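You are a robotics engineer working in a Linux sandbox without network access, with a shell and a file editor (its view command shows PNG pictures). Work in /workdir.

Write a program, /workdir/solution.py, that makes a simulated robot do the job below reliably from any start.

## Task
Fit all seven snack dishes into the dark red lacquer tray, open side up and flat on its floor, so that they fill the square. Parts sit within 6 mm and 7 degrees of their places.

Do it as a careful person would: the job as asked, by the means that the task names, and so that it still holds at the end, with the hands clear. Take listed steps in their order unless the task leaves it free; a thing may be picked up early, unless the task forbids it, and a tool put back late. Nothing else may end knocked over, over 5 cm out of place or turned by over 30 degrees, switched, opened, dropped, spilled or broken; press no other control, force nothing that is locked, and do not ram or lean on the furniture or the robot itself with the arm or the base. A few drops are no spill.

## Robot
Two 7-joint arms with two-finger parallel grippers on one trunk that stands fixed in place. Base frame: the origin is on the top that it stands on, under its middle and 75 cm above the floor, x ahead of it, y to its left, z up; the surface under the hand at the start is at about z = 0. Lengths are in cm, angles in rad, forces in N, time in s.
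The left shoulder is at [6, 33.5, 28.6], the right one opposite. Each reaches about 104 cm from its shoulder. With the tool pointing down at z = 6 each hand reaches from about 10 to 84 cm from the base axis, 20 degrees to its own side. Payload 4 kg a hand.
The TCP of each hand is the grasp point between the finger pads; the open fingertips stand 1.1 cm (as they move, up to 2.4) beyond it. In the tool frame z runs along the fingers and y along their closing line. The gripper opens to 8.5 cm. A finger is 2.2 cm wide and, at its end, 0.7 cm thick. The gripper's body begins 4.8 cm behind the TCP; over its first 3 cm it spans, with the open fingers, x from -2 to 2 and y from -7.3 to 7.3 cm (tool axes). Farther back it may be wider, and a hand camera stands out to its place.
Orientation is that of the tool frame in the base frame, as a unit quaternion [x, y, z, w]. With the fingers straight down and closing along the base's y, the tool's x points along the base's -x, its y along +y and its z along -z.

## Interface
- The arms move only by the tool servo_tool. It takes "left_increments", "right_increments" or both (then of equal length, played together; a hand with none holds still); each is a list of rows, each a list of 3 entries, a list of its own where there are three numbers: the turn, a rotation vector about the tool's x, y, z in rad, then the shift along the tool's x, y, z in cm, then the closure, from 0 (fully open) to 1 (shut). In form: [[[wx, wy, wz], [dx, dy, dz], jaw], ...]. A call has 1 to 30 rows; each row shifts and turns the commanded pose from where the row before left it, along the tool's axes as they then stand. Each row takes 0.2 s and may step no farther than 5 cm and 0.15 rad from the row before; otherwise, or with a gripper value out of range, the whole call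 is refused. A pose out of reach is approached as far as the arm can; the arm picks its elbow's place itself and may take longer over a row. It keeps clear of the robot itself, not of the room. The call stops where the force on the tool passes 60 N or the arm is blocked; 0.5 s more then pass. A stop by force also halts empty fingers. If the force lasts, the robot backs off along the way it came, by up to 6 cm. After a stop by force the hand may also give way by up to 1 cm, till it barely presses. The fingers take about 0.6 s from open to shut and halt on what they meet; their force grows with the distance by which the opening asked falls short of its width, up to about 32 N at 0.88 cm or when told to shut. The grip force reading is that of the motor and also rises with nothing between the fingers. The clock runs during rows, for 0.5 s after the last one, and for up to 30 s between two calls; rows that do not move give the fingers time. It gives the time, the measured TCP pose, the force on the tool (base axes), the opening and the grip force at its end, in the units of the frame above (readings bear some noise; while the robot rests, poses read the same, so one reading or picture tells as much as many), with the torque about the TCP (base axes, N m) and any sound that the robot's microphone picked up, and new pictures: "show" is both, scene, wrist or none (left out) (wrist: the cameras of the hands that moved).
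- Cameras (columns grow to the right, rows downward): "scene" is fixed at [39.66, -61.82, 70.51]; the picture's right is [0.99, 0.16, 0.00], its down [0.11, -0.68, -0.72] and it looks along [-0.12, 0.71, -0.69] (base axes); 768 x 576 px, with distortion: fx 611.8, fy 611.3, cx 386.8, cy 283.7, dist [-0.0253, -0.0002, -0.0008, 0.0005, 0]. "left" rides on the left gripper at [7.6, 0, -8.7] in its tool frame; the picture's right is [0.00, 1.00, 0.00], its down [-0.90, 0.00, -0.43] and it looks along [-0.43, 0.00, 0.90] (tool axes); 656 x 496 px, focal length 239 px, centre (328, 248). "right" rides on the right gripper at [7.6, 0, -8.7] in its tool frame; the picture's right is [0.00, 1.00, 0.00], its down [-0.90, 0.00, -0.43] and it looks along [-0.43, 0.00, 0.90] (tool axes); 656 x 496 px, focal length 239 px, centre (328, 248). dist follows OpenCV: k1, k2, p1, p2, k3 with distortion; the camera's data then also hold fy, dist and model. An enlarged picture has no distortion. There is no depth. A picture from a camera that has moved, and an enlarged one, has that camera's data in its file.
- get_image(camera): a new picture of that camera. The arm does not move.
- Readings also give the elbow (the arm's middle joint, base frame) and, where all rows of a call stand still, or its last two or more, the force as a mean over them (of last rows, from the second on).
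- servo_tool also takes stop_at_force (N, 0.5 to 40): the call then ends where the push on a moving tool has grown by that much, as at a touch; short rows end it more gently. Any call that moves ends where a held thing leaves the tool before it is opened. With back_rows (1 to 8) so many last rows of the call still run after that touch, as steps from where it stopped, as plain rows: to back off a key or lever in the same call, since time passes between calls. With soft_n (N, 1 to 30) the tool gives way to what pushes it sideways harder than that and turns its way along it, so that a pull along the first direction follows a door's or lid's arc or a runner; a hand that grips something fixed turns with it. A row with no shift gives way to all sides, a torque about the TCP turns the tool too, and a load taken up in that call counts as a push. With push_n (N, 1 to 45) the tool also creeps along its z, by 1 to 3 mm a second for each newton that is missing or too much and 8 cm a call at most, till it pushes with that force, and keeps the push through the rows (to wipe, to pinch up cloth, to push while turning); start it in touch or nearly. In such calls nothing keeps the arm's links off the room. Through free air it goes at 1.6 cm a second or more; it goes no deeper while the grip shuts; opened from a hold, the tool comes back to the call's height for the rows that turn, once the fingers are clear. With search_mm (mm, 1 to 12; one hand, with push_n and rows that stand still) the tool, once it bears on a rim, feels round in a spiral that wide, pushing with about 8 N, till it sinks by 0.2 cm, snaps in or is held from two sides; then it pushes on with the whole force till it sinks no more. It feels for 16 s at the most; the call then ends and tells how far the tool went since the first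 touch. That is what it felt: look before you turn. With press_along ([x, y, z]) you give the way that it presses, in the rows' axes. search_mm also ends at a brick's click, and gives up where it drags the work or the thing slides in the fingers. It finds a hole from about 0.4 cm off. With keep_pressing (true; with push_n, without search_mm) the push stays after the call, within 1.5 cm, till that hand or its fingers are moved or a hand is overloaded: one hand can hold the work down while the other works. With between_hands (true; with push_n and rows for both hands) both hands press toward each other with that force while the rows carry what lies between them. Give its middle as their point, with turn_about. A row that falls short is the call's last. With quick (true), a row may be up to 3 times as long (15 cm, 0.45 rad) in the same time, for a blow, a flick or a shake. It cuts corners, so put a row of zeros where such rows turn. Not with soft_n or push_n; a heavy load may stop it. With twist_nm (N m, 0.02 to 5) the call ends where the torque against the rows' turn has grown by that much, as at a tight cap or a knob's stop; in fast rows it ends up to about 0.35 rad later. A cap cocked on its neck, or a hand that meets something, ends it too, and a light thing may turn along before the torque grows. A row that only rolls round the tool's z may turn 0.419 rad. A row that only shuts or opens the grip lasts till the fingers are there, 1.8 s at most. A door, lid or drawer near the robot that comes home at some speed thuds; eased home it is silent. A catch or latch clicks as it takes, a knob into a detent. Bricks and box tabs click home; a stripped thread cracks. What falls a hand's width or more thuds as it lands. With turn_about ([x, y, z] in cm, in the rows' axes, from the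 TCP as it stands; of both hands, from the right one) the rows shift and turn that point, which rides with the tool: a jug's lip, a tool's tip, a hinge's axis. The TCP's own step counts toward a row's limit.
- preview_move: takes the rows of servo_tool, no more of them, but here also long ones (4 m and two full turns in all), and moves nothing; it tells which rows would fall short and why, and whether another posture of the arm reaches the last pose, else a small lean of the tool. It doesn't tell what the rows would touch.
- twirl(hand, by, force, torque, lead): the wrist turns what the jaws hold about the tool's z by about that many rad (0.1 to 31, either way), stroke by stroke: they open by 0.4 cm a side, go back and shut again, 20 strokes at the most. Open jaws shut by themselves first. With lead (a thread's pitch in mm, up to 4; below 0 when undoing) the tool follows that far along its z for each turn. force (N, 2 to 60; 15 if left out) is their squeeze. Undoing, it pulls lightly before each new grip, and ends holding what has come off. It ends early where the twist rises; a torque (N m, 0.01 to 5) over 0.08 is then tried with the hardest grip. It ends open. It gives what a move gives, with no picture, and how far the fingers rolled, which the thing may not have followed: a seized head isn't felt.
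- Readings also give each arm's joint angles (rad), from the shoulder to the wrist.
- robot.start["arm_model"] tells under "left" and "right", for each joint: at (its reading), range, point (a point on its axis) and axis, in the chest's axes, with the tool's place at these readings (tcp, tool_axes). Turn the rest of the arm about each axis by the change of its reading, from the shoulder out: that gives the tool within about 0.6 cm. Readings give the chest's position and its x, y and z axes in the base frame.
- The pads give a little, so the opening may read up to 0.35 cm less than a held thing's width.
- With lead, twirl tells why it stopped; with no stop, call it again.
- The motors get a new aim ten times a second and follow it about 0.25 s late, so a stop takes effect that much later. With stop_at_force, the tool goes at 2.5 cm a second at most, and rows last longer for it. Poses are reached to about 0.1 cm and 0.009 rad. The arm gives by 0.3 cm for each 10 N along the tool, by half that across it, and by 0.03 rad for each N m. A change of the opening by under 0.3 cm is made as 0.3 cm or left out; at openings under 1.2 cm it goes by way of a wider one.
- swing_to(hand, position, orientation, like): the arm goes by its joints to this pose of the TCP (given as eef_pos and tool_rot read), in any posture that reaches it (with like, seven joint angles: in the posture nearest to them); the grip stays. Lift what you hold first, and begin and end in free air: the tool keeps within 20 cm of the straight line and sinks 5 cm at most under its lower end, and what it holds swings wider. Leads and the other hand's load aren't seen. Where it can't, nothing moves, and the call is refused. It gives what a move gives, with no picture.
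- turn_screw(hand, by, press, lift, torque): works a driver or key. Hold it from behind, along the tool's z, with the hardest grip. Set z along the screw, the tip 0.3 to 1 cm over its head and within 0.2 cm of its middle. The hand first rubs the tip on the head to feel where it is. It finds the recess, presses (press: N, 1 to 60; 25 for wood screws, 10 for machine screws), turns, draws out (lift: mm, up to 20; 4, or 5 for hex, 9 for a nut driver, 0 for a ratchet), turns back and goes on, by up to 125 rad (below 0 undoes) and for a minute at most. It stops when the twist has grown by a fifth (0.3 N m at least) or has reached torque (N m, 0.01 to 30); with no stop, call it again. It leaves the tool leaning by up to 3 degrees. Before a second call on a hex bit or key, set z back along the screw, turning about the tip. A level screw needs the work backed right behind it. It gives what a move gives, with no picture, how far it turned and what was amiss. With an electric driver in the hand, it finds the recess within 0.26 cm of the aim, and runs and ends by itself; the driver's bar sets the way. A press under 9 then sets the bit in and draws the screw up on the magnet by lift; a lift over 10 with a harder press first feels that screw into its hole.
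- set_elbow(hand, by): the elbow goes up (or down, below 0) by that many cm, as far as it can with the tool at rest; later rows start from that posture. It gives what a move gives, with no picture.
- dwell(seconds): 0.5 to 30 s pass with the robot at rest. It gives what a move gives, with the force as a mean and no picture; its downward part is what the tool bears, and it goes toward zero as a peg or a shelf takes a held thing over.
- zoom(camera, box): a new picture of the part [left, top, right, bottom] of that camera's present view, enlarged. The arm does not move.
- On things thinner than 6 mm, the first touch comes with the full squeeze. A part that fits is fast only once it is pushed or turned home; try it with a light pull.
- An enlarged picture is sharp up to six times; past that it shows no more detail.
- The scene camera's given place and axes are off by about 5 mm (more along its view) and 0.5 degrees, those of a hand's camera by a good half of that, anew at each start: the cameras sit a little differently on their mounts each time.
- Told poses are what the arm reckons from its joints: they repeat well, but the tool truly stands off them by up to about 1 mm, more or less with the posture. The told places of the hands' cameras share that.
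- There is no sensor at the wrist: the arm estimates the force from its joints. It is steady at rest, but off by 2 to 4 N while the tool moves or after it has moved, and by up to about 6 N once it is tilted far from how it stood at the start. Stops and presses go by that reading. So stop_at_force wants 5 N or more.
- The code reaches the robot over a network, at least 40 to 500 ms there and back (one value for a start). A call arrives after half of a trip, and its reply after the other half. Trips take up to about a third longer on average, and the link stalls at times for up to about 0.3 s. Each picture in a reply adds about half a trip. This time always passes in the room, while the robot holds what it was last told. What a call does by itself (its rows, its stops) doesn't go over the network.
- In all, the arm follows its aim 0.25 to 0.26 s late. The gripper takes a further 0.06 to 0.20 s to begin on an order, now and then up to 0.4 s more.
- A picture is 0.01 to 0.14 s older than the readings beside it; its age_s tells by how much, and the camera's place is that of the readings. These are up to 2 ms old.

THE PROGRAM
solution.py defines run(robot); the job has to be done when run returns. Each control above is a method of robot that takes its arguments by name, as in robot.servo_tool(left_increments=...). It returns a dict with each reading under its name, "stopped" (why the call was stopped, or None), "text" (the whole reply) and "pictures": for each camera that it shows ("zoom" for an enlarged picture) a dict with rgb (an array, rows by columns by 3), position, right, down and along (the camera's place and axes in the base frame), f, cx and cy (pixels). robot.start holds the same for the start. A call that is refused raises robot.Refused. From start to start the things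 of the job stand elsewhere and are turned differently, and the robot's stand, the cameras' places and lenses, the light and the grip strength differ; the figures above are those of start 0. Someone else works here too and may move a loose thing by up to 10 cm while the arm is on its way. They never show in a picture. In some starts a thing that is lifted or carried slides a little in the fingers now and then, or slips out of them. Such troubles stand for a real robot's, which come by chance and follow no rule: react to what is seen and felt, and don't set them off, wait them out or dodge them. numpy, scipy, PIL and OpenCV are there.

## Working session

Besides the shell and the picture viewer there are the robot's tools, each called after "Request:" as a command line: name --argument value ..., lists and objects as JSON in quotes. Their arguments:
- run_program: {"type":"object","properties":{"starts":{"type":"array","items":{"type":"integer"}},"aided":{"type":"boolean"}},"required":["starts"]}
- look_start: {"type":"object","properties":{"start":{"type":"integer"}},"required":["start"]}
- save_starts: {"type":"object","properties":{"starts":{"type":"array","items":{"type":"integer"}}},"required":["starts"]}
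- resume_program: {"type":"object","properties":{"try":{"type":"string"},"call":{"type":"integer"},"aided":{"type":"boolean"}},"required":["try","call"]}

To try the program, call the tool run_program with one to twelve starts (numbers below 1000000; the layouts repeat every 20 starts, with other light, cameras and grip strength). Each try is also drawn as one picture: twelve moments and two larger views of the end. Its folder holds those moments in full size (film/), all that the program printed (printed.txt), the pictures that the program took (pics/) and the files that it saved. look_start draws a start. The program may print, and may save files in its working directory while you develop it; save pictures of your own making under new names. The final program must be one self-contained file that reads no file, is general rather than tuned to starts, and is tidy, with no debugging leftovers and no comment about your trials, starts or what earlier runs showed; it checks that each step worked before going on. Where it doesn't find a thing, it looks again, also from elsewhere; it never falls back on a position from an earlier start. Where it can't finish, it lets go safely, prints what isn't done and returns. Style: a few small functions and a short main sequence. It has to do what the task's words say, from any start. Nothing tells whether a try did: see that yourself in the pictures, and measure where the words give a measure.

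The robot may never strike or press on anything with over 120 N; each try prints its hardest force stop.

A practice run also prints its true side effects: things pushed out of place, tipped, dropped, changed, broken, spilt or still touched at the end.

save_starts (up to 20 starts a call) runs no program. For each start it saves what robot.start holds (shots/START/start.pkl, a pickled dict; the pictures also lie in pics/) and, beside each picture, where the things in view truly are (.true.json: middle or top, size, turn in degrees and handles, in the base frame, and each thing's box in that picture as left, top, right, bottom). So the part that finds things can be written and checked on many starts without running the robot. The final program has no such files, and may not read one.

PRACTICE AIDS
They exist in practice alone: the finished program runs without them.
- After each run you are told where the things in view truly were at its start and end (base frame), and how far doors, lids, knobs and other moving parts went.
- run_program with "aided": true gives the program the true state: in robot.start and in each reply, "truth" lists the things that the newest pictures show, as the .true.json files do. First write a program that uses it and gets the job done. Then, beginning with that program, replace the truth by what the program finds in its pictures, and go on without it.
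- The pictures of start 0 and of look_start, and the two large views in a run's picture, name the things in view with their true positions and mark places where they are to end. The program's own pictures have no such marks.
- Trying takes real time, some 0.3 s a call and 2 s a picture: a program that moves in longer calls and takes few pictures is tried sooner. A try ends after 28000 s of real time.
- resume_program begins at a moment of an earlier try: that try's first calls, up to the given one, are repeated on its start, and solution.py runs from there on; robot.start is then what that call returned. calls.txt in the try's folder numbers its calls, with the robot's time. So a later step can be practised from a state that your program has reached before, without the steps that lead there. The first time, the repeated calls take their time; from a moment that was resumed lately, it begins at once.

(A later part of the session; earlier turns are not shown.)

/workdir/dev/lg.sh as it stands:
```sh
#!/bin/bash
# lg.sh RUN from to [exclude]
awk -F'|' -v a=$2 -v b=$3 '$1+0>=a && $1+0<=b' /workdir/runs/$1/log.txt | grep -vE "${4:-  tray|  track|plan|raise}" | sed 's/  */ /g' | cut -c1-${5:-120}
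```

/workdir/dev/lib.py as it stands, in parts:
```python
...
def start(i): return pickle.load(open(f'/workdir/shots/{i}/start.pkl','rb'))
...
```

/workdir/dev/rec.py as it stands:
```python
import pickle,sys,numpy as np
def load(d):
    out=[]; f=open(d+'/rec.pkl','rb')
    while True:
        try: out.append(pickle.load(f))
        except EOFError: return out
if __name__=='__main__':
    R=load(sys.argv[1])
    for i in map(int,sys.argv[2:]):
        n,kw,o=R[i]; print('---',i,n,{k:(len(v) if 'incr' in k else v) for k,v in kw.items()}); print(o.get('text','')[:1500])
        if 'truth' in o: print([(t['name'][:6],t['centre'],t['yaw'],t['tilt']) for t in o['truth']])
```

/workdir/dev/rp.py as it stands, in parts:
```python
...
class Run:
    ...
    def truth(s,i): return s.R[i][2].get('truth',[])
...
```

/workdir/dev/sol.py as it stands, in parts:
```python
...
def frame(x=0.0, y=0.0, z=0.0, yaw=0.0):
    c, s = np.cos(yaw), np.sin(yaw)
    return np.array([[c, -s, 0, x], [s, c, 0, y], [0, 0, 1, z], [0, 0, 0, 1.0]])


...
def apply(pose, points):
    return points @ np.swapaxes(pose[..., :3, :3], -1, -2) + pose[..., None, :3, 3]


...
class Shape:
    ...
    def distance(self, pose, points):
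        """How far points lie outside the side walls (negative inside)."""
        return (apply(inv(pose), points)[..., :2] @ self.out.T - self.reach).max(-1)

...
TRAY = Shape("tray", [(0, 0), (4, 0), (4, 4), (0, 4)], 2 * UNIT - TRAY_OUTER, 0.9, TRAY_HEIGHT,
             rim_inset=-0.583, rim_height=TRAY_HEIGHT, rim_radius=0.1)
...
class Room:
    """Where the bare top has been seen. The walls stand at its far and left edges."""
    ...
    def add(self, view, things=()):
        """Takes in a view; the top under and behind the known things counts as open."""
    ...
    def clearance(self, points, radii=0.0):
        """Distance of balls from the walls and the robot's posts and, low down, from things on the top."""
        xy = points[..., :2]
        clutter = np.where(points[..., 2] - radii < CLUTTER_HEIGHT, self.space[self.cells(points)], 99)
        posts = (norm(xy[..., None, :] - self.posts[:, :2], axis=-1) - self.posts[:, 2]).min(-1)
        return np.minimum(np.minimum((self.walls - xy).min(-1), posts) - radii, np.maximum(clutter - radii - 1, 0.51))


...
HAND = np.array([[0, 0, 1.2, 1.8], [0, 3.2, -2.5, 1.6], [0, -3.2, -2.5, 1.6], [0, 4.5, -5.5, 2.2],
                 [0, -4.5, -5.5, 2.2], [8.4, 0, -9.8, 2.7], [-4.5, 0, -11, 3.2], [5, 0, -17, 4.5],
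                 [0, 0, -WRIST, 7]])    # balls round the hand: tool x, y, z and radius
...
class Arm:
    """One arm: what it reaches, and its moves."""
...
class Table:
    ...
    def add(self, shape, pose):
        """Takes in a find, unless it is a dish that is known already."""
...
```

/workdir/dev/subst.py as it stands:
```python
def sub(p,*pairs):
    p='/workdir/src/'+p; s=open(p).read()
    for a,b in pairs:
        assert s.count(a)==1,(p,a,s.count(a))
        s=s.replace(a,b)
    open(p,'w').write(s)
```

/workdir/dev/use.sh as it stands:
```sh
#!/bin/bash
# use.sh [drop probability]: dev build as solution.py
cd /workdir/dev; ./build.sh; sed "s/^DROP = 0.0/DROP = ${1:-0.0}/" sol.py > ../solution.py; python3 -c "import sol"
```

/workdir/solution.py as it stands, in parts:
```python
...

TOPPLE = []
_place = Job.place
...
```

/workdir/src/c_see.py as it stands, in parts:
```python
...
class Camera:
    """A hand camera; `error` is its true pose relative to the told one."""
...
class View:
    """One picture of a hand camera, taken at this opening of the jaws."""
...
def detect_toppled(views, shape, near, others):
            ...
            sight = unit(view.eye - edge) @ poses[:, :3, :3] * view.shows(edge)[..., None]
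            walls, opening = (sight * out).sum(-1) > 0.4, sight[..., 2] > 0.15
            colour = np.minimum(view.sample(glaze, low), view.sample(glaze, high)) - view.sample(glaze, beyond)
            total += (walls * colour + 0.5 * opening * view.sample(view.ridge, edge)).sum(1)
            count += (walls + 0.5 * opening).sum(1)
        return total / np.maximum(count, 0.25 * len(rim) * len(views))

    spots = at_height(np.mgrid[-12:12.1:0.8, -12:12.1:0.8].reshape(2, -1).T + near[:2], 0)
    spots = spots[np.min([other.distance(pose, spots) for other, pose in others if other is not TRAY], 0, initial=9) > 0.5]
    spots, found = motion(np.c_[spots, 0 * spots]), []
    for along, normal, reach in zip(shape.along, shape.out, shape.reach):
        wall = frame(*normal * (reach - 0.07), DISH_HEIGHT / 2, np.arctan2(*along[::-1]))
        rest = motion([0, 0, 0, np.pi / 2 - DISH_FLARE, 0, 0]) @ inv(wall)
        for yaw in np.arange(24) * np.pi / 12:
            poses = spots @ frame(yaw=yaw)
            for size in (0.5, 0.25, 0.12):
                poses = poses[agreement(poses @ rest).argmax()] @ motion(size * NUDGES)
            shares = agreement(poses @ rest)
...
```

Request:
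resume_program --try "016_start3" --call 191 --aided true

```text
start 3: the program ran to its end; ended at 638 s after 186 calls; force stops 0; side effects: none; picture: runs/017_start3/film.png
truly, at the start (base frame, cm): lacquer tray middle [34.3, -3.9, 0.9], turned -85.0 degrees; large triangular dish middle [22.6, 22.5, 1.4], turned 64.0 degrees; large triangular dish middle [48.8, 26.5, 1.4], turned -15.0 degrees; small triangular dish middle [10.7, -12.9, 1.4], turned -103.0 degrees; square dish middle [32.5, -23.5, 1.4], turned -63.0 degrees; small triangular dish middle [55.6, 1.4, 1.4], turned -115.0 degrees; slanted dish middle [40.9, 13.4, 1.4], turned -177.0 degrees; medium triangular dish middle [57.1, -17.8, 1.4], turned 35.0 degrees; red hot pot middle [35.7, -40.5, 3.2], turned 0.0 degrees
truly, at the end (base frame, cm): lacquer tray middle [34.3, -3.9, 0.9], turned -85.0 degrees; large triangular dish middle [39.9, -3.5, 2.1], turned 95.0 degrees; large triangular dish middle [34.8, -9.6, 2.1], turned 5.0 degrees; small triangular dish middle [31.5, -4.4, 2.1], turned -85.0 degrees; square dish middle [33.8, 1.1, 2.1], turned 50.0 degrees; small triangular dish middle [38.9, 4.6, 2.1], turned -175.0 degrees; slanted dish middle [26.6, -7.1, 2.1], turned -85.0 degrees; medium triangular dish middle [25.7, 3.0, 2.1], turned 50.0 degrees; red hot pot middle [35.7, -40.5, 3.2], turned 0.0 degrees
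Done: all seven dishes sit in the tray.
```

```bash
cd /workdir/dev; ./lg.sh 017_start3 0 200 "raise|  tray|  track|plan|held|line up|seat|down|gripped|as much|^6.*found|False$" 150 | head -30; sed -i "s/^TOPPLE = \[\]/TOPPLE = ['small','small','slanted','slanted','square']/" ../solution.py
```

```text
22|424 bare tray 0.400 [ 0.005 0. -0.001 0. -0. 0.002]
23|425 put aside [30. 15. 0.] 0.000
28|436 lose slanted [30.159 14.994 -0.203]
35|447 found slanted [30.359 14.962 0. ] -0.002 1.000
39|453 bare tray 1.000 [-0.06 -0.063 0.019 -0. 0. 0.007]
39|453 lose large [41.357 -3.342 0.7 ]
39|453 found large [37.434 -3.049 0.7 ] -3.059 1.000
39|453 inspect 2 1.000 [ 0.068 0.078 -0.015 0.021 0.002 0.011]
63|484 bare tray 0.933 [-0.025 0.004 0.001 -0. -0. -0.002]
85|512 inspect 2 1.000 [ 0.09 0.175 -0.121 0.009 -0.011 -0.001]
85|512 inspect 0 1.000 [ 0.012 -0.006 0.047 0.005 -0.002 0. ]
85|512 inspect 3 1.000 [-0.005 0.106 -0.028 0.028 -0. 0.002]
106|539 switch to left
135|583 bare tray 0.200 [ 0. -0.052 0.016 0.001 0. 0.003]
177|636 inspect 2 0.978 [ 0.004 0.016 -0.018 -0.001 -0.026 0.008]
177|636 inspect 0 1.000 [-0.064 -0.026 -0.054 -0.004 0.004 0.002]
177|636 inspect 3 1.000 [-0.018 0.008 -0.011 0.013 0.008 0. ]
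177|636 inspect 6 0.881 [-0.022 -0.037 0.04 -0.024 -0.004 -0.002]
177|636 inspect 5 0.883 [-0.018 -0.017 0.04 0.001 0.007 -0.001]
177|636 inspect 4 0.866 [-0.066 0.159 0.29 0.031 0.004 0.014]
177|636 inspect 1 0.967 [-0.01 0.014 0.073 0.015 0.016 -0.003]
```

Request:
run_program --starts '[5,18,7]' --aided true

```text
start 5: the program ran to its end; ended at 751 s after 404 calls; force stops 0; side effects: sd slant5 was dropped, not set down; picture: runs/018_start5/film.png
truly, at the start (base frame, cm): lacquer tray middle [31.3, -3.6, 0.9], turned -88.0 degrees; large triangular dish middle [30.0, 16.2, 1.4], turned 4.0 degrees; large triangular dish middle [27.4, 30.4, 1.4], turned -172.0 degrees; small triangular dish middle [11.7, -9.0, 1.4], turned -166.0 degrees; square dish middle [41.7, -22.8, 1.4], turned -151.0 degrees; small triangular dish middle [60.3, -19.8, 1.4], turned -132.0 degrees; slanted dish middle [54.2, 11.3, 1.4], turned -60.0 degrees; medium triangular dish middle [56.1, -2.7, 1.4], turned 21.0 degrees; red hot pot middle [35.7, -40.5, 3.2], turned 0.0 degrees; fuel cup middle [49.7, -53.5, 1.9], turned 90.0 degrees
truly, at the end (base frame, cm): lacquer tray middle [31.3, -3.6, 0.9], turned -88.0 degrees; large triangular dish middle [36.9, -3.3, 2.1], turned 92.0 degrees; large triangular dish middle [31.6, -8.9, 2.1], turned 2.0 degrees; small triangular dish middle [28.4, -3.7, 2.1], turned -89.0 degrees; square dish middle [31.3, 1.6, 2.1], turned -43.0 degrees; small triangular dish middle [36.4, 4.9, 2.1], turned -177.0 degrees; slanted dish middle [23.4, -6.7, 2.1], turned -88.0 degrees; medium triangular dish middle [23.3, 4.1, 2.1], turned 47.0 degrees; red hot pot middle [35.7, -40.5, 3.2], turned 0.0 degrees
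Done: all seven dishes sit in the tray.

start 18: the program ran to its end; ended at 567 s after 257 calls; force stops 0; side effects: none; picture: runs/018_start18/film.png
truly, at the start (base frame, cm): lacquer tray middle [28.6, -4.9, 0.9], turned -88.0 degrees; large triangular dish middle [36.9, 16.8, 1.4], turned -6.0 degrees; large triangular dish middle [37.1, 32.2, 1.4], turned 176.0 degrees; small triangular dish middle [19.8, -24.7, 1.4], turned 143.0 degrees; square dish middle [38.7, -23.3, 1.4], turned -128.0 degrees; small triangular dish middle [49.7, -7.8, 1.4], turned -107.0 degrees; slanted dish middle [61.5, -1.5, 1.4], turned -172.0 degrees; medium triangular dish middle [61.8, -13.2, 1.4], turned 150.0 degrees; red hot pot middle [35.7, -40.5, 3.2], turned 0.0 degrees
truly, at the end (base frame, cm): lacquer tray middle [28.6, -4.9, 0.9], turned -88.0 degrees; large triangular dish middle [36.8, 16.6, 1.4], turned -5.0 degrees; large triangular dish middle [37.1, 32.2, 1.4], turned 176.0 degrees; small triangular dish middle [59.1, 20.0, 1.4], turned -93.0 degrees; square dish middle [38.7, -23.3, 1.4], turned -128.0 degrees; small triangular dish middle [49.6, -7.8, 1.4], turned -105.0 degrees; slanted dish middle [44.3, 23.7, 1.4], turned -177.0 degrees; medium triangular dish middle [36.1, 3.0, 2.1], turned -43.0 degrees
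Not done: 1 of 7 dishes sit in the tray; not found: slanted.

start 7: the program ran to its end; ended at 441 s after 244 calls; force stops 0; side effects: none; picture: runs/018_start7/film.png
truly, at the start (base frame, cm): lacquer tray middle [21.4, -2.5, 0.9], turned -89.0 degrees; large triangular dish middle [21.2, 19.4, 1.4], turned 3.0 degrees; large triangular dish middle [25.0, 34.0, 1.4], turned 16.0 degrees; small triangular dish middle [3.8, -13.0, 1.4], turned -44.0 degrees; square dish middle [27.7, -21.8, 1.4], turned 128.0 degrees; small triangular dish middle [42.3, -4.8, 1.4], turned 11.0 degrees; slanted dish middle [43.0, 11.9, 1.4], turned -139.0 degrees; medium triangular dish middle [56.6, -8.1, 1.4], turned -92.0 degrees; red hot pot middle [25.7, -40.5, 3.2], turned 0.0 degrees
truly, at the end (base frame, cm): lacquer tray middle [21.4, -2.5, 0.9], turned -89.0 degrees; large triangular dish middle [16.0, -2.5, 2.1], turned -88.0 degrees; large triangular dish middle [21.3, 3.1, 2.1], turned -178.0 degrees; small triangular dish middle [16.5, -10.8, 2.1], turned 1.0 degrees; square dish middle [21.8, -7.8, 2.1], turned -43.0 degrees; small triangular dish middle [24.3, -2.5, 2.1], turned 92.0 degrees; slanted dish middle [29.4, 0.3, 2.1], turned -88.0 degrees; medium triangular dish middle [29.6, -9.9, 2.1], turned -133.0 degrees; red hot pot middle [25.7, -40.5, 3.2], turned 0.0 degrees
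Done: all seven dishes sit in the tray.
```

```bash
cd /workdir/dev; for s in 5 18 7; do echo == $s; ./lg.sh 018_start$s 0 420 "raise|  tray|  track|plan|held|line up|seat|down|gripped|as much|False$|transfer|inspect|search|found" 130 | head -24; done; cat > k9.py <<'E'
from rp import *
for s in (5,18,7):
    r=Run(f'018_start{s}')
    for m in re.finditer(r'(\d+)\|\d+ lose (\w+)',r.log):
        i=min(i for i in r.file if i>int(m[1]))
        print(s,m[1],m[2],[(t['centre'],t['tilt']) for t in r.truth(i) if t['name'].startswith(m[2])])
E
python3 k9.py
```

```text
== 5
12|23 calibrate right 1.000 [31.321 -3.5 -0.006] [ 0.241 0.136 -0.664 0.007 -0.003 -0.002]
14|28 bare tray 0.471 [-0.073 -0.096 -0.003 0. -0.001 -0.007]
35|58 lose slanted [54.286 11.412 0. ]
48|76 DROP topple small 6.006 [60.629 29. 7.837]
56|104 SOUND None
56|104 lose small [60.629 29. 7.837]
59|109 bare tray 0.467 [ 0.148 -0. -0.024 -0. 0.001 -0.008]
59|109 fallen detect_tilted small 0.697 (array([54.09459146, 22.71366933, 3.36370274]), array([-0.2517866 , -0.47168004, 0.8450570
59|109 fallen detect_toppled small 0.430 (array([49.77351988, 24.74482805, 1.77045268]), array([ 0.80374756, -0.59269579, 0.051976
59|109 bare tray 0.467 [ 0.148 -0. -0.024 -0. 0.001 -0.008]
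63|117 bare tray 0.267 [ 0. -0.065 -0.015 0.001 0. -0.011]
63|117 bare tray 0.200 [-0. -0.041 -0.01 0. 0. -0.007]
67|124 switch to left
78|146 calibrate left 1.000 [31.335 -3.591 -0. ] [-0.103 0.172 0.036 0.002 -0.002 -0.001]
88|160 DROP topple slanted 3.050 [51.644 -7. 5.65 ]
96|185 SOUND None
96|185 lose slanted [51.644 -7. 5.65 ]
101|194 fallen detect_tilted slanted 0.227 (array([ 40.47163891, -17.5491613 , 0.8245917 ]), array([-0.09592293, 0.51439815, 0.852
101|194 fallen detect_toppled slanted 0.365 (array([ 39.23379065, -12.18147604, 2.99444773]), array([ 0.80374756, -0.59269579, 0.0
123|233 bare tray 0.200 [ 0.031 -0. -0.007 0. 0. 0.014]
130|241 DROP topple slanted 3.042 [ 54.644 -13. 5.634]
138|266 SOUND None
138|266 lose slanted [ 54.644 -13. 5.634]
143|275 fallen detect_tilted slanted 0.600 (array([ 71.45843302, -23.15412868, 1.42205203]), array([-0.11476618, 0.14528156, 0.982
== 18
12|21 calibrate right 1.000 [28.542 -5.048 -0.005] [-0.027 0.272 -0.436 0.011 0.001 0.001]
14|26 bare tray 0.655 [ 0.047 -0.074 -0.023 0.001 -0.001 -0.007]
17|32 bare tray 0.000 [0. 0. 0. 0. 0. 0.]
37|59 switch to left
48|78 calibrate left 1.000 [28.538 -4.827 -0.003] [-0.148 -0.074 -0.429 0.004 0.001 0.001]
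57|88 DROP topple small 5.906 [ 57.629 -19. 7.899]
65|111 SOUND None
65|111 lose small [ 57.629 -19. 7.899]
71|122 fallen detect_toppled small 0.528 (array([50.61990575, -8.56736908, 2.08045268]), array([-0.4104882 , -0.91038337, 0.051976
79|139 fallen detect_toppled small 0.385 (array([47.39792886, -6.69858163, 1.89045268]), array([-0.17288931, -0.98356887, 0.051976
93|170 bare tray 0.000 [ 0. 0. -0. -0. 0. -0.]
101|184 bare tray 0.000 [0. 0. 0. 0. 0. 0.]
108|192 DROP topple slanted 3.024 [54.644 2. 5.631]
116|216 SOUND None
116|216 lose slanted [54.644 2. 5.631]
120|222 fallen detect_toppled slanted 0.290 (array([42.47924481, 7.16699666, 3.11944773]), array([-0.35347926, -0.93399724, 0.0519
130|244 fallen detect_tilted slanted 0.412 (array([ 50.10385502, -10.05575648, -0.12322259]), array([0.03785659, 0.00159296, 0.999
130|244 fallen detect_toppled slanted 0.247 (array([44.98926486, -9.8812387 , 3.05444773]), array([0.49932415, 0.8648548 , 0.05197
130|244 switch to right
154|306 fallen detect_tilted slanted 0.377 (array([45.22981311, 14.67676226, 1.54082434]), array([-0.72046379, -0.52737266, 0.4503
154|306 fallen detect_toppled slanted 0.348 (array([45.31604637, -7.47101356, 2.99444773]), array([ 0.99740025, -0.04991161, 0.051
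166|332 bare tray 0.533 [ 0.049 -0.017 -0.014 -0. 0.001 -0.004]
166|332 fallen detect_toppled slanted 0.259 (array([50.09310194, 12.69222752, 3.55444773]), array([-0.17288931, 0.98356887, 0.0519
166|332 bare tray 0.467 [ 0.053 -0.013 -0.014 -0. 0.001 -0.004]
== 7
1|2 bare tray 0.200 [ 0.06 -0. 0.006 -0. 0. 0.001]
11|23 bare tray 0.535 [ 0. -0.021 0.162 -0. 0. 0.003]
11|23 calibrate right 0.996 [21.406 -2.47 0.003] [-0.12 0.37 0.434 0.002 0.001 0.001]
39|73 bare tray 0.333 [-0.011 0.031 0.002 0. 0. -0.009]
57|103 switch to left
69|128 calibrate left 1.000 [21.476 -2.441 0.01 ] [ 0.036 -0.232 0.886 -0.003 0.002 0.001]
101|180 DROP topple small 4.549 [ 48.411 -13.815 6.785]
123|211 DROP topple square 1.981 [ 48.753 -13. 4.595]
131|237 lose square [ 48.753 -13. 4.595]
136|246 fallen detect_toppled square 0.999 (array([ 48.60275983, -13.51207435, 3.36444773]), array([-0.99836071, -0.02396526, 0.05
146|270 turn up square 0.891 [ 48.583 -12.974 3.179] [-0.998 -0.024 0.052] 0.000
152|287 across 2.810
159|306 lose square [ 48. -15. 0.]
203|380 DROP topple small 4.368 [ 42.629 -19. 6.861]
219|402 bare tray 0.333 [-0. -0.027 0.003 0. 0. 0.006]
226|411 DROP topple slanted 3.130 [ 42.644 -16. 5.561]
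5 35 slanted [([53.9, 18.7, 1.4], 0)]
5 56 small [([11.7, -9.0, 1.4], 0), ([69.4, -21.1, 1.4], 0)]
5 96 slanted [([45.7, 27.4, 1.4], 0)]
5 138 slanted [([53.7, 20.4, 1.4], 0)]
5 175 small [([52.0, 15.1, 1.4], 0), ([69.4, -21.1, 1.4], 0)]
5 190 small [([52.0, 15.1, 1.4], 0), ([69.4, -21.1, 1.4], 0)]
5 247 square [([53.0, -13.2, 3.5], 87)]
5 276 square [([54.2, -11.7, 1.4], 0)]
18 65 small [([59.1, 20.0, 1.4], 0), ([49.7, -7.8, 1.4], 0)]
18 116 slanted [([44.3, 23.7, 1.4], 180)]
7 131 square [([47.1, -13.1, 3.5], 87)]
7 159 square [([48.2, -14.6, 1.4], 0)]
```

```bash
cd /workdir/dev; python3 - <<'E'
from subst import sub
sub('c_see.py',
('''    spots = spots[np.min([other.distance(pose, spots) for other, pose in others if other is not TRAY], 0, initial=9) > 0.5]
''','''    for other, pose in others:
        spots = spots[(other.distance(pose, spots) > 0.5) | (other is TRAY)]
'''))
E
./use.sh 0.0; cat > k10.py <<'E'
from rp import *
import pickle
np.set_printoptions(precision=1,suppress=True,linewidth=200)
class Rb:
    class Refused(Exception): pass
    def swing_to(s,**k): s.k=k; raise s.Refused()
for n in range(20):
    st=pickle.load(open(f'/workdir/shots/{n}/start.pkl','rb')); rb=Rb(); rb.start=st
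    room=Room(); room.posts=np.array([[0,0,5.]])
    for h in ('right','left'): room.add(View(st['pictures'][h],Camera(),8.5))
    s=''
    for h in ('right','left'):
        a=Arm(rb,h,room)
        for f in (a.ready,a.park):
            f(); T=frame(*rb.k['position']); T[:3,:3]=Rotation.from_quat(rb.k['orientation']).as_matrix()
            s+=f" {T[:3,3]}{room.clearance(apply(T,HAND[:,:3]),HAND[:,3]).min():.0f}"
    print(n,room.walls,s)
E
python3 k10.py
```

```text
0 [74.5 44. ]  [ 37.  -17.9  30.8]25 [ 50.4 -27.5  63.8]21 [37.  17.9 30.8]19 [50.4 27.5 63.8]6
1 [74. 44.]  [ 37.  -17.9  30.8]25 [ 50.5 -27.5  63.8]21 [37.  17.9 30.8]16 [50.5 27.5 63.8]6
2 [63.5 44. ]  [ 37.  -17.9  30.8]19 [ 50.5 -27.5  63.8]10 [37.  17.9 30.8]16 [50.5 27.5 63.8]6
3 [74.  43.5]  [ 37.  -17.9  30.8]26 [ 50.5 -27.5  63.8]21 [37.  17.9 30.8]19 [50.5 27.5 63.8]6
4 [64.  44.5]  [ 37.  -17.9  30.9]19 [ 50.4 -27.5  63.8]11 [37.  17.9 30.9]19 [50.4 27.5 63.8]7
5 [73.5 44. ]  [ 37.  -17.9  30.8]25 [ 50.5 -27.5  63.8]20 [37.  17.9 30.8]19 [50.5 27.5 63.8]6
6 [74.  48.5]  [ 37.  -17.9  30.8]25 [ 50.5 -27.5  63.8]21 [37.  17.9 30.8]24 [50.5 27.5 63.8]11
7 [64. 44.]  [ 37.  -17.9  30.9]19 [ 50.4 -27.5  63.8]11 [37.  17.9 30.9]16 [50.4 27.5 63.8]6
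8 [74.5 44. ]  [ 37.  -17.9  30.8]25 [ 50.4 -27.5  63.8]21 [37.  17.9 30.8]19 [50.4 27.5 63.8]6
9 [74.5 44. ]  [ 37.  -17.9  30.8]25 [ 50.5 -27.5  63.8]21 [37.  17.9 30.8]19 [50.5 27.5 63.8]6
10 [63.5 43.5]  [ 37.  -17.9  30.8]19 [ 50.4 -27.5  63.8]10 [37.  17.9 30.8]19 [50.4 27.5 63.8]6
11 [73.  43.5]  [ 37.  -17.9  30.8]25 [ 50.4 -27.5  63.8]20 [37.  17.9 30.9]19 [50.4 27.5 63.8]6
12 [69. 54.]  [ 37.  -17.9  30.8]25 [ 50.5 -27.5  63.8]16 [37.  17.9 30.8]25 [50.5 27.5 63.8]16
13 [74.  53.5]  [ 37.  -17.9  30.8]25 [ 50.4 -27.5  63.8]21 [37.  17.9 30.8]26 [50.4 27.5 63.8]16
14 [73.5 43.5]  [ 37.  -17.9  30.8]25 [ 50.5 -27.5  63.8]20 [37.  17.9 30.8]19 [50.5 27.5 63.8]6
15 [69.  43.5]  [ 36.9 -17.9  30.8]25 [ 50.4 -27.5  63.8]16 [37.  17.9 30.8]16 [50.4 27.5 63.8]6
16 [63.5 43. ]  [ 37.  -17.9  30.8]19 [ 50.5 -27.5  63.8]10 [37.  17.8 30.8]18 [50.5 27.5 63.8]5
17 [75.  73.5]  [ 37.  -17.9  30.8]25 [ 50.5 -27.5  63.8]22 [37.  17.9 30.8]29 [50.5 27.5 63.8]22
18 [74.  43.5]  [ 37.  -17.9  30.8]25 [ 50.4 -27.5  63.8]21 [37.  17.9 30.8]19 [50.4 27.5 63.8]6
19 [68.5 44. ]  [ 37.  -17.9  30.8]24 [ 50.5 -27.5  63.8]15 [37.  17.9 30.8]16 [50.5 27.5 63.8]6
```

Request:
run_program --starts '[100,101,102,103,104,105,106,107,108,109,110,111]' --aided true

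```text
start 100: the program ran to its end; ended at 395 s after 236 calls; force stops 0; side effects: none; picture: runs/019_start100/film.png
truly, at the start (base frame, cm): lacquer tray middle [29.1, -4.3, 0.9], turned -88.0 degrees; large triangular dish middle [40.6, 15.1, 1.4], turned 9.0 degrees; large triangular dish middle [47.3, 34.0, 1.4], turned 155.0 degrees; small triangular dish middle [11.4, -15.5, 1.4], turned -21.0 degrees; square dish middle [31.8, -23.3, 1.4], turned 134.0 degrees; small triangular dish middle [57.3, -14.0, 1.4], turned -105.0 degrees; slanted dish middle [60.2, 7.1, 1.4], turned 106.0 degrees; medium triangular dish middle [47.1, -8.8, 1.4], turned -85.0 degrees; red hot pot middle [35.7, -40.5, 3.2], turned 0.0 degrees; fuel cup middle [49.7, -53.5, 1.9], turned 90.0 degrees
truly, at the end (base frame, cm): lacquer tray middle [29.1, -4.3, 0.9], turned -88.0 degrees; large triangular dish middle [23.7, -4.4, 2.1], turned -88.0 degrees; large triangular dish middle [29.0, 1.4, 2.1], turned -178.0 degrees; small triangular dish middle [24.2, -12.3, 2.1], turned 2.0 degrees; square dish middle [29.4, -9.3, 2.1], turned 48.0 degrees; small triangular dish middle [32.1, -3.9, 2.1], turned 92.0 degrees; slanted dish middle [36.9, -1.2, 2.1], turned -87.0 degrees; medium triangular dish middle [37.0, -11.9, 2.1], turned -134.0 degrees; red hot pot middle [35.7, -40.5, 3.2], turned 0.0 degrees
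Done: all seven dishes sit in the tray.

start 101: the program ran to its end; ended at 325 s after 215 calls; force stops 0; side effects: none; picture: runs/019_start101/film.png
truly, at the start (base frame, cm): lacquer tray middle [31.7, -3.5, 0.9], turned -90.0 degrees; large triangular dish middle [34.3, 19.8, 1.4], turned 1.0 degrees; large triangular dish middle [48.8, 31.4, 1.4], turned -180.0 degrees; small triangular dish middle [22.6, -23.7, 1.4], turned -133.0 degrees; square dish middle [44.1, -22.7, 1.4], turned -107.0 degrees; small triangular dish middle [59.3, -22.3, 1.4], turned -19.0 degrees; slanted dish middle [58.3, 13.2, 1.4], turned -172.0 degrees; medium triangular dish middle [54.6, -0.5, 1.4], turned -180.0 degrees; red hot pot middle [35.7, -40.5, 3.2], turned 0.0 degrees; fuel cup middle [49.7, -53.5, 1.9], turned 90.0 degrees
truly, at the end (base frame, cm): lacquer tray middle [31.7, -3.5, 0.9], turned -90.0 degrees; large triangular dish middle [31.8, 2.0, 2.1], turned -180.0 degrees; large triangular dish middle [37.3, -3.6, 2.1], turned 90.0 degrees; small triangular dish middle [31.8, -6.4, 2.1], turned 0.0 degrees; square dish middle [26.5, -3.6, 2.1], turned 46.0 degrees; small triangular dish middle [23.6, 1.8, 2.1], turned -90.0 degrees; slanted dish middle [34.3, -11.5, 2.1], turned 0.0 degrees; medium triangular dish middle [24.0, -11.3, 2.1], turned 135.0 degrees
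Done: all seven dishes sit in the tray.

start 102: the program ran to its end; ended at 332 s after 200 calls; force stops 0; side effects: none; picture: runs/019_start102/film.png
truly, at the start (base frame, cm): lacquer tray middle [21.0, -3.5, 0.9], turned -90.0 degrees; large triangular dish middle [27.2, 15.6, 1.4], turned -5.0 degrees; large triangular dish middle [27.4, 35.4, 1.4], turned -71.0 degrees; small triangular dish middle [-1.5, -14.5, 1.4], turned 24.0 degrees; square dish middle [26.2, -23.1, 1.4], turned -121.0 degrees; small triangular dish middle [51.0, -19.8, 1.4], turned 105.0 degrees; slanted dish middle [46.6, 16.5, 1.4], turned 138.0 degrees; medium triangular dish middle [46.8, -2.1, 1.4], turned -178.0 degrees; red hot pot middle [25.7, -40.5, 3.2], turned 0.0 degrees
truly, at the end (base frame, cm): lacquer tray middle [21.0, -3.5, 0.9], turned -90.0 degrees; large triangular dish middle [21.2, 2.1, 2.1], turned -180.0 degrees; large triangular dish middle [26.5, -3.2, 2.1], turned 90.0 degrees; small triangular dish middle [21.2, -6.4, 2.1], turned 1.0 degrees; square dish middle [15.7, -3.7, 2.1], turned 45.0 degrees; small triangular dish middle [13.1, 1.6, 2.1], turned -90.0 degrees; slanted dish middle [23.8, -11.5, 2.1], turned -179.0 degrees; medium triangular dish middle [13.2, -11.5, 2.1], turned 135.0 degrees; red hot pot middle [25.7, -40.5, 3.2], turned 0.0 degrees
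Done: all seven dishes sit in the tray.

start 103: the program ran to its end; ended at 270 s after 185 calls; force stops 0; side effects: none; picture: runs/019_start103/film.png
truly, at the start (base frame, cm): lacquer tray middle [34.3, -3.9, 0.9], turned -85.0 degrees; large triangular dish middle [22.6, 22.4, 1.4], turned 64.0 degrees; large triangular dish middle [48.9, 26.5, 1.4], turned -15.0 degrees; small triangular dish middle [10.7, -12.9, 1.4], turned -103.0 degrees; square dish middle [32.5, -23.5, 1.4], turned -63.0 degrees; small triangular dish middle [55.6, 1.4, 1.4], turned -115.0 degrees; slanted dish middle [40.9, 13.4, 1.4], turned -177.0 degrees; medium triangular dish middle [57.1, -17.8, 1.4], turned 34.0 degrees; red hot pot middle [35.7, -40.5, 3.2], turned 0.0 degrees
truly, at the end (base frame, cm): lacquer tray middle [34.3, -3.9, 0.9], turned -85.0 degrees; large triangular dish middle [39.7, -3.4, 2.1], turned 95.0 degrees; large triangular dish middle [35.0, -9.4, 2.1], turned 5.0 degrees; small triangular dish middle [31.5, -4.4, 2.1], turned -85.0 degrees; square dish middle [34.0, 1.2, 2.1], turned 50.0 degrees; small triangular dish middle [38.7, 4.4, 2.1], turned -175.0 degrees; slanted dish middle [26.6, -7.4, 2.1], turned -85.0 degrees; medium triangular dish middle [25.8, 3.1, 2.1], turned 50.0 degrees; red hot pot middle [35.7, -40.5, 3.2], turned 0.0 degrees
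Done: all seven dishes sit in the tray.

start 104: the program ran to its end; ended at 309 s after 189 calls; force stops 0; side effects: none; picture: runs/019_start104/film.png
truly, at the start (base frame, cm): lacquer tray middle [20.5, -4.5, 0.9], turned -87.0 degrees; large triangular dish middle [16.7, 17.9, 1.4], turned -7.0 degrees; large triangular dish middle [26.9, 35.6, 1.4], turned -5.0 degrees; small triangular dish middle [2.8, -12.2, 1.4], turned -47.0 degrees; square dish middle [33.0, -23.9, 1.4], turned -68.0 degrees; small triangular dish middle [50.0, -16.9, 1.4], turned -143.0 degrees; slanted dish middle [37.7, 21.5, 1.4], turned 23.0 degrees; medium triangular dish middle [48.9, 0.4, 1.4], turned 7.0 degrees
truly, at the end (base frame, cm): lacquer tray middle [20.5, -4.5, 0.9], turned -87.0 degrees; large triangular dish middle [15.1, -4.8, 2.1], turned -87.0 degrees; large triangular dish middle [20.3, 1.0, 2.1], turned -177.0 degrees; small triangular dish middle [15.7, -12.9, 2.1], turned 3.0 degrees; square dish middle [20.9, -9.8, 2.1], turned -41.0 degrees; small triangular dish middle [23.4, -4.4, 2.1], turned 93.0 degrees; slanted dish middle [28.3, -1.6, 2.1], turned 93.0 degrees; medium triangular dish middle [28.8, -11.9, 2.1], turned -132.0 degrees; red hot pot middle [25.7, -40.5, 3.2], turned 0.0 degrees
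Done: all seven dishes sit in the tray.

start 105: the program ran to its end; ended at 348 s after 233 calls; force stops 0; side effects: none; picture: runs/019_start105/film.png
truly, at the start (base frame, cm): lacquer tray middle [31.3, -3.6, 0.9], turned -88.0 degrees; large triangular dish middle [30.0, 16.2, 1.4], turned 4.0 degrees; large triangular dish middle [27.4, 30.4, 1.4], turned -172.0 degrees; small triangular dish middle [11.7, -9.0, 1.4], turned -166.0 degrees; square dish middle [41.7, -22.8, 1.4], turned -151.0 degrees; small triangular dish middle [60.3, -19.8, 1.4], turned -132.0 degrees; slanted dish middle [54.2, 11.3, 1.4], turned -60.0 degrees; medium triangular dish middle [56.1, -2.7, 1.4], turned 21.0 degrees; red hot pot middle [35.7, -40.5, 3.2], turned 0.0 degrees
truly, at the end (base frame, cm): lacquer tray middle [32.1, -2.5, 0.9], turned -83.0 degrees; large triangular dish middle [32.8, -8.1, 2.1], turned 7.0 degrees; large triangular dish middle [26.5, -3.2, 2.1], turned -83.0 degrees; small triangular dish middle [40.9, -6.9, 2.1], turned 97.0 degrees; square dish middle [37.4, -1.9, 2.1], turned 52.0 degrees; small triangular dish middle [31.8, 0.3, 2.1], turned -173.0 degrees; slanted dish middle [28.6, 5.1, 2.1], turned -172.0 degrees; medium triangular dish middle [38.9, 6.3, 2.1], turned -37.0 degrees; red hot pot middle [35.7, -40.5, 3.2], turned 0.0 degrees
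Done: all seven dishes sit in the tray.

start 106: the program ran to its end; ended at 310 s after 210 calls; force stops 0; side effects: none; picture: runs/019_start106/film.png
truly, at the start (base frame, cm): lacquer tray middle [33.3, 0.9, 0.9], turned -85.0 degrees; large triangular dish middle [27.6, 23.3, 1.4], turned -13.0 degrees; large triangular dish middle [57.2, 23.6, 1.4], turned -107.0 degrees; small triangular dish middle [22.9, -18.5, 1.4], turned 44.0 degrees; square dish middle [37.7, -19.0, 1.4], turned -97.0 degrees; small triangular dish middle [51.6, -17.8, 1.4], turned 21.0 degrees; slanted dish middle [64.2, -6.0, 1.4], turned 93.0 degrees; medium triangular dish middle [51.9, -3.4, 1.4], turned 89.0 degrees; red hot pot middle [35.7, -35.5, 3.2], turned 0.0 degrees; fuel cup middle [49.7, -48.5, 1.9], turned 90.0 degrees; hot pot leaflet middle [64.1, -61.0, 13.3], turned -90.0 degrees
truly, at the end (base frame, cm): lacquer tray middle [33.3, 0.9, 0.9], turned -85.0 degrees; large triangular dish middle [38.8, 1.3, 2.1], turned 95.0 degrees; large triangular dish middle [33.9, -4.6, 2.1], turned 5.0 degrees; small triangular dish middle [30.6, 0.6, 2.1], turned -85.0 degrees; square dish middle [32.8, 6.1, 2.1], turned 140.0 degrees; small triangular dish middle [37.9, 9.5, 2.1], turned -175.0 degrees; slanted dish middle [25.7, -2.5, 2.1], turned -85.0 degrees; medium triangular dish middle [24.9, 7.8, 2.1], turned 50.0 degrees; red hot pot middle [35.7, -35.5, 3.2], turned 0.0 degrees
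Done: all seven dishes sit in the tray.

start 107: the program ran to its end; ended at 364 s after 189 calls; force stops 0; side effects: none; picture: runs/019_start107/film.png
truly, at the start (base frame, cm): lacquer tray middle [21.4, -2.5, 0.9], turned -89.0 degrees; large triangular dish middle [21.2, 19.4, 1.4], turned 3.0 degrees; large triangular dish middle [25.0, 34.0, 1.4], turned 16.0 degrees; small triangular dish middle [3.8, -13.0, 1.4], turned -44.0 degrees; square dish middle [27.7, -21.8, 1.4], turned 128.0 degrees; small triangular dish middle [42.3, -4.8, 1.4], turned 11.0 degrees; slanted dish middle [43.0, 11.9, 1.4], turned -139.0 degrees; medium triangular dish middle [56.6, -8.1, 1.4], turned -92.0 degrees; red hot pot middle [25.7, -40.5, 3.2], turned 0.0 degrees
truly, at the end (base frame, cm): lacquer tray middle [21.4, -2.5, 0.9], turned -89.0 degrees; large triangular dish middle [27.0, -2.3, 2.1], turned 92.0 degrees; large triangular dish middle [21.5, 3.2, 2.1], turned -179.0 degrees; small triangular dish middle [21.6, -5.3, 2.1], turned 1.0 degrees; square dish middle [16.1, -2.5, 2.1], turned 46.0 degrees; small triangular dish middle [13.3, 2.9, 2.1], turned -89.0 degrees; slanted dish middle [24.3, -10.4, 2.1], turned -179.0 degrees; medium triangular dish middle [13.9, -10.5, 2.1], turned 137.0 degrees; red hot pot middle [25.7, -40.5, 3.2], turned 0.0 degrees
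Done: all seven dishes sit in the tray.

start 108: the program ran to its end; ended at 260 s after 191 calls; force stops 0; side effects: none; picture: runs/019_start108/film.png
truly, at the start (base frame, cm): lacquer tray middle [31.1, 0.6, 0.9], turned -97.0 degrees; large triangular dish middle [23.7, 30.6, 1.4], turned 103.0 degrees; large triangular dish middle [58.4, 18.0, 1.4], turned -13.0 degrees; small triangular dish middle [13.3, -18.2, 1.4], turned 61.0 degrees; square dish middle [34.3, -19.4, 1.4], turned 22.0 degrees; small triangular dish middle [46.8, -19.1, 1.4], turned -108.0 degrees; slanted dish middle [49.3, -4.5, 1.4], turned -95.0 degrees; medium triangular dish middle [59.6, -13.0, 1.4], turned 108.0 degrees; red hot pot middle [35.7, -40.5, 3.2], turned 0.0 degrees
truly, at the end (base frame, cm): lacquer tray middle [31.1, 0.6, 0.9], turned -97.0 degrees; large triangular dish middle [31.9, 6.0, 2.1], turned 173.0 degrees; large triangular dish middle [36.7, 0.0, 2.1], turned 83.0 degrees; small triangular dish middle [30.9, -2.0, 2.1], turned -6.0 degrees; square dish middle [25.9, 1.3, 2.1], turned 128.0 degrees; small triangular dish middle [23.8, 6.9, 2.1], turned -97.0 degrees; slanted dish middle [32.9, -7.5, 2.1], turned 174.0 degrees; medium triangular dish middle [22.5, -6.3, 2.1], turned 128.0 degrees
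Done: all seven dishes sit in the tray.

start 109: the program ran to its end; ended at 278 s after 182 calls; force stops 0; side effects: none; picture: runs/019_start109/film.png
truly, at the start (base frame, cm): lacquer tray middle [29.3, -1.0, 0.9], turned -92.0 degrees; large triangular dish middle [23.3, 24.5, 1.4], turned 86.0 degrees; large triangular dish middle [50.3, 28.4, 1.4], turned -113.0 degrees; small triangular dish middle [17.7, -23.0, 1.4], turned 123.0 degrees; square dish middle [38.9, -21.4, 1.4], turned 123.0 degrees; small triangular dish middle [55.2, -9.9, 1.4], turned -102.0 degrees; slanted dish middle [49.5, 4.8, 1.4], turned -83.0 degrees; medium triangular dish middle [61.1, 9.0, 1.4], turned -59.0 degrees; red hot pot middle [35.7, -40.5, 3.2], turned 0.0 degrees
truly, at the end (base frame, cm): lacquer tray middle [29.3, -1.0, 0.9], turned -92.0 degrees; large triangular dish middle [29.4, 4.5, 2.1], turned 178.0 degrees; large triangular dish middle [23.9, -0.7, 2.1], turned -92.0 degrees; small triangular dish middle [23.7, -8.8, 2.1], turned -2.0 degrees; square dish middle [29.2, -6.1, 2.1], turned 43.0 degrees; small triangular dish middle [32.2, -0.9, 2.1], turned 88.0 degrees; slanted dish middle [37.4, 1.4, 2.1], turned 88.0 degrees; medium triangular dish middle [36.8, -9.2, 2.1], turned -137.0 degrees; red hot pot middle [35.7, -40.5, 3.2], turned 0.0 degrees
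Done: all seven dishes sit in the tray.

start 110: the program ran to its end; ended at 235 s after 177 calls; force stops 0; side effects: none; picture: runs/019_start110/film.png
truly, at the start (base frame, cm): lacquer tray middle [18.7, -3.0, 0.9], turned -94.0 degrees; large triangular dish middle [20.4, 18.1, 1.4], turned -6.0 degrees; large triangular dish middle [22.8, 34.3, 1.4], turned 178.0 degrees; small triangular dish middle [17.4, -24.0, 1.4], turned 69.0 degrees; square dish middle [29.1, -20.8, 1.4], turned -83.0 degrees; small triangular dish middle [42.5, -24.6, 1.4], turned 102.0 degrees; slanted dish middle [38.3, 20.2, 1.4], turned -86.0 degrees; medium triangular dish middle [41.8, -1.4, 1.4], turned 118.0 degrees
truly, at the end (base frame, cm): lacquer tray middle [18.7, -3.0, 0.9], turned -94.0 degrees; large triangular dish middle [18.9, 2.5, 2.1], turned 176.0 degrees; large triangular dish middle [13.2, -2.7, 2.1], turned -94.0 degrees; small triangular dish middle [12.9, -10.6, 2.1], turned -3.0 degrees; square dish middle [18.5, -8.1, 2.1], turned -49.0 degrees; small triangular dish middle [21.6, -3.0, 2.1], turned 86.0 degrees; slanted dish middle [26.8, -0.8, 2.1], turned -94.0 degrees; medium triangular dish middle [26.0, -11.1, 2.1], turned -139.0 degrees; red hot pot middle [25.7, -40.5, 3.2], turned 0.0 degrees
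Done: all seven dishes sit in the tray.

start 111: the program ran to its end; ended at 346 s after 191 calls; force stops 0; side effects: none; picture: runs/019_start111/film.png
truly, at the start (base frame, cm): lacquer tray middle [33.4, -3.6, 0.9], turned 91.0 degrees; large triangular dish middle [30.3, 15.7, 1.4], turned 4.0 degrees; large triangular dish middle [36.4, 33.3, 1.4], turned -56.0 degrees; small triangular dish middle [11.5, -11.9, 1.4], turned -116.0 degrees; square dish middle [42.1, -25.0, 1.4], turned 1.0 degrees; small triangular dish middle [57.7, -17.5, 1.4], turned -75.0 degrees; slanted dish middle [59.9, 18.8, 1.4], turned -162.0 degrees; medium triangular dish middle [57.1, 2.5, 1.4], turned -108.0 degrees; red hot pot middle [35.7, -40.5, 3.2], turned 0.0 degrees; fuel cup middle [49.7, -53.5, 1.9], turned 90.0 degrees
truly, at the end (base frame, cm): lacquer tray middle [33.4, -3.6, 0.9], turned 91.0 degrees; large triangular dish middle [27.8, -4.0, 2.1], turned -89.0 degrees; large triangular dish middle [33.4, -9.2, 2.1], turned 1.0 degrees; small triangular dish middle [33.2, -1.0, 2.1], turned -179.0 degrees; square dish middle [38.7, -3.4, 2.1], turned 46.0 degrees; small triangular dish middle [41.6, -8.7, 2.1], turned 91.0 degrees; slanted dish middle [30.7, 4.2, 2.1], turned 1.0 degrees; medium triangular dish middle [41.1, 4.4, 2.1], turned -44.0 degrees
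Done: all seven dishes sit in the tray.
```

```bash
cd /workdir/dev; python3 sm.py 019 | grep -v SLID | cut -c1-150; cat > k7.py <<'E'
from rp import *
import sys
r=Run(sys.argv[1]); last=None
for i,(n,k,o) in enumerate(r.R):
    T=[(t['centre'],t['yaw']) for t in r.truth(i) if 'tray' in t['name']]
    if T and T!=last: print(i,T); last=T
E
python3 k7.py 019_start105
```

```text
== 019_start100 237 calls 235|393 n=7 maxerr 0.38cm 1.0deg z0.0 tilt0.0 Done: all seven dishes sit in the tray.
     201|340 STOPPED servo_tool stopped in row 5 (left hand): the held thing left the tool; the commanded pose is now the measured one
     202|341 lose slanted [60.287  7.196  4.749]
     209|352 fallen detect_tilted slanted 0 False
     209|352 fallen detect_toppled slanted 0 False
== 019_start101 216 calls 214|323 n=7 maxerr 0.25cm 1.0deg z0.0 tilt0.0 Done: all seven dishes sit in the tray.
     159|247 STOPPED servo_tool stopped in row 5 (left hand): the held thing left the tool; the commanded pose is now the measured one
     160|248 lose small [ 21.95  -23.128   4.72 ]
     166|256 fallen detect_tilted small 0 False
     166|256 fallen detect_toppled small 0 False
== 019_start102 201 calls 199|329 n=7 maxerr 0.34cm 1.0deg z0.0 tilt0.0 Done: all seven dishes sit in the tray.
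     21|40 STOPPED servo_tool stopped in row 5 (right hand): the held thing left the tool; the commanded pose is now the measured one
     22|41 lose large [27.018 13.98   4.693]
     29|52 fallen detect_tilted large 0 False
     29|52 fallen detect_toppled large 0 False
== 019_start103 186 calls 184|268 n=7 maxerr 0.28cm 0.0deg z0.0 tilt0.0 Done: all seven dishes sit in the tray.
     17|31 lose large [23.92  21.683 -0.018]
     23|40 fallen detect_tilted large 0 False
     23|40 fallen detect_toppled large 0 False
== 019_start104 190 calls 188|307 n=7 maxerr 0.26cm 1.0deg z0.0 tilt0.0 Done: all seven dishes sit in the tray.
== 019_start105 234 calls 232|345 n=7 maxerr 0.33cm 1.0deg z0.0 tilt0.0 Done: all seven dishes sit in the tray.
     142|214 put aside [ 36. -21.   0.] -2.356
     146|222 lose small [ 35.961 -21.037   0.195]
     153|232 fallen detect_tilted small 0 False
     153|232 fallen detect_toppled small 0 False
     153|232 lose square [37.401 -2.08   0.7  ]
     223|330 lose small [41.668 -6.918  0.543]
     227|337 fallen detect_tilted small 0 False
     227|337 fallen detect_toppled small 0 False
== 019_start106 211 calls 209|309 n=7 maxerr 0.24cm 0.0deg z0.0 tilt0.0 Done: all seven dishes sit in the tray.
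     150|226 STOPPED servo_tool stopped in row 5 (left hand): the held thing left the tool; the commanded pose is now the measured one
     151|227 lose small [ 23.299 -18.978   4.714]
     158|236 fallen detect_tilted small 0 False
     158|236 fallen detect_toppled small 0 False
== 019_start107 190 calls 188|360 n=7 maxerr 0.39cm 1.0deg z0.0 tilt0.0 Done: all seven dishes sit in the tray.
== 019_start108 192 calls 190|258 n=7 maxerr 0.28cm 1.0deg z0.0 tilt0.0 Done: all seven dishes sit in the tray.
     91|131 STOPPED servo_tool stopped in row 5 (left hand): the held thing left the tool; the commanded pose is now the measured one
     92|132 lose square [ 34.241 -19.315   4.747]
     99|142 fallen detect_tilted square 0 False
     99|142 fallen detect_toppled square 0 False
== 019_start109 183 calls 181|276 n=7 maxerr 0.27cm 0.0deg z0.0 tilt0.0 Done: all seven dishes sit in the tray.
== 019_start110 178 calls 176|233 n=7 maxerr 0.24cm 1.0deg z0.0 tilt0.0 Done: all seven dishes sit in the tray.
== 019_start111 192 calls 190|343 n=7 maxerr 0.39cm 0.0deg z0.0 tilt0.0 Done: all seven dishes sit in the tray.
0 [([31.3, -3.6, 0.9], -88.0)]
139 [([32.1, -2.5, 0.9], -83.0)]
```

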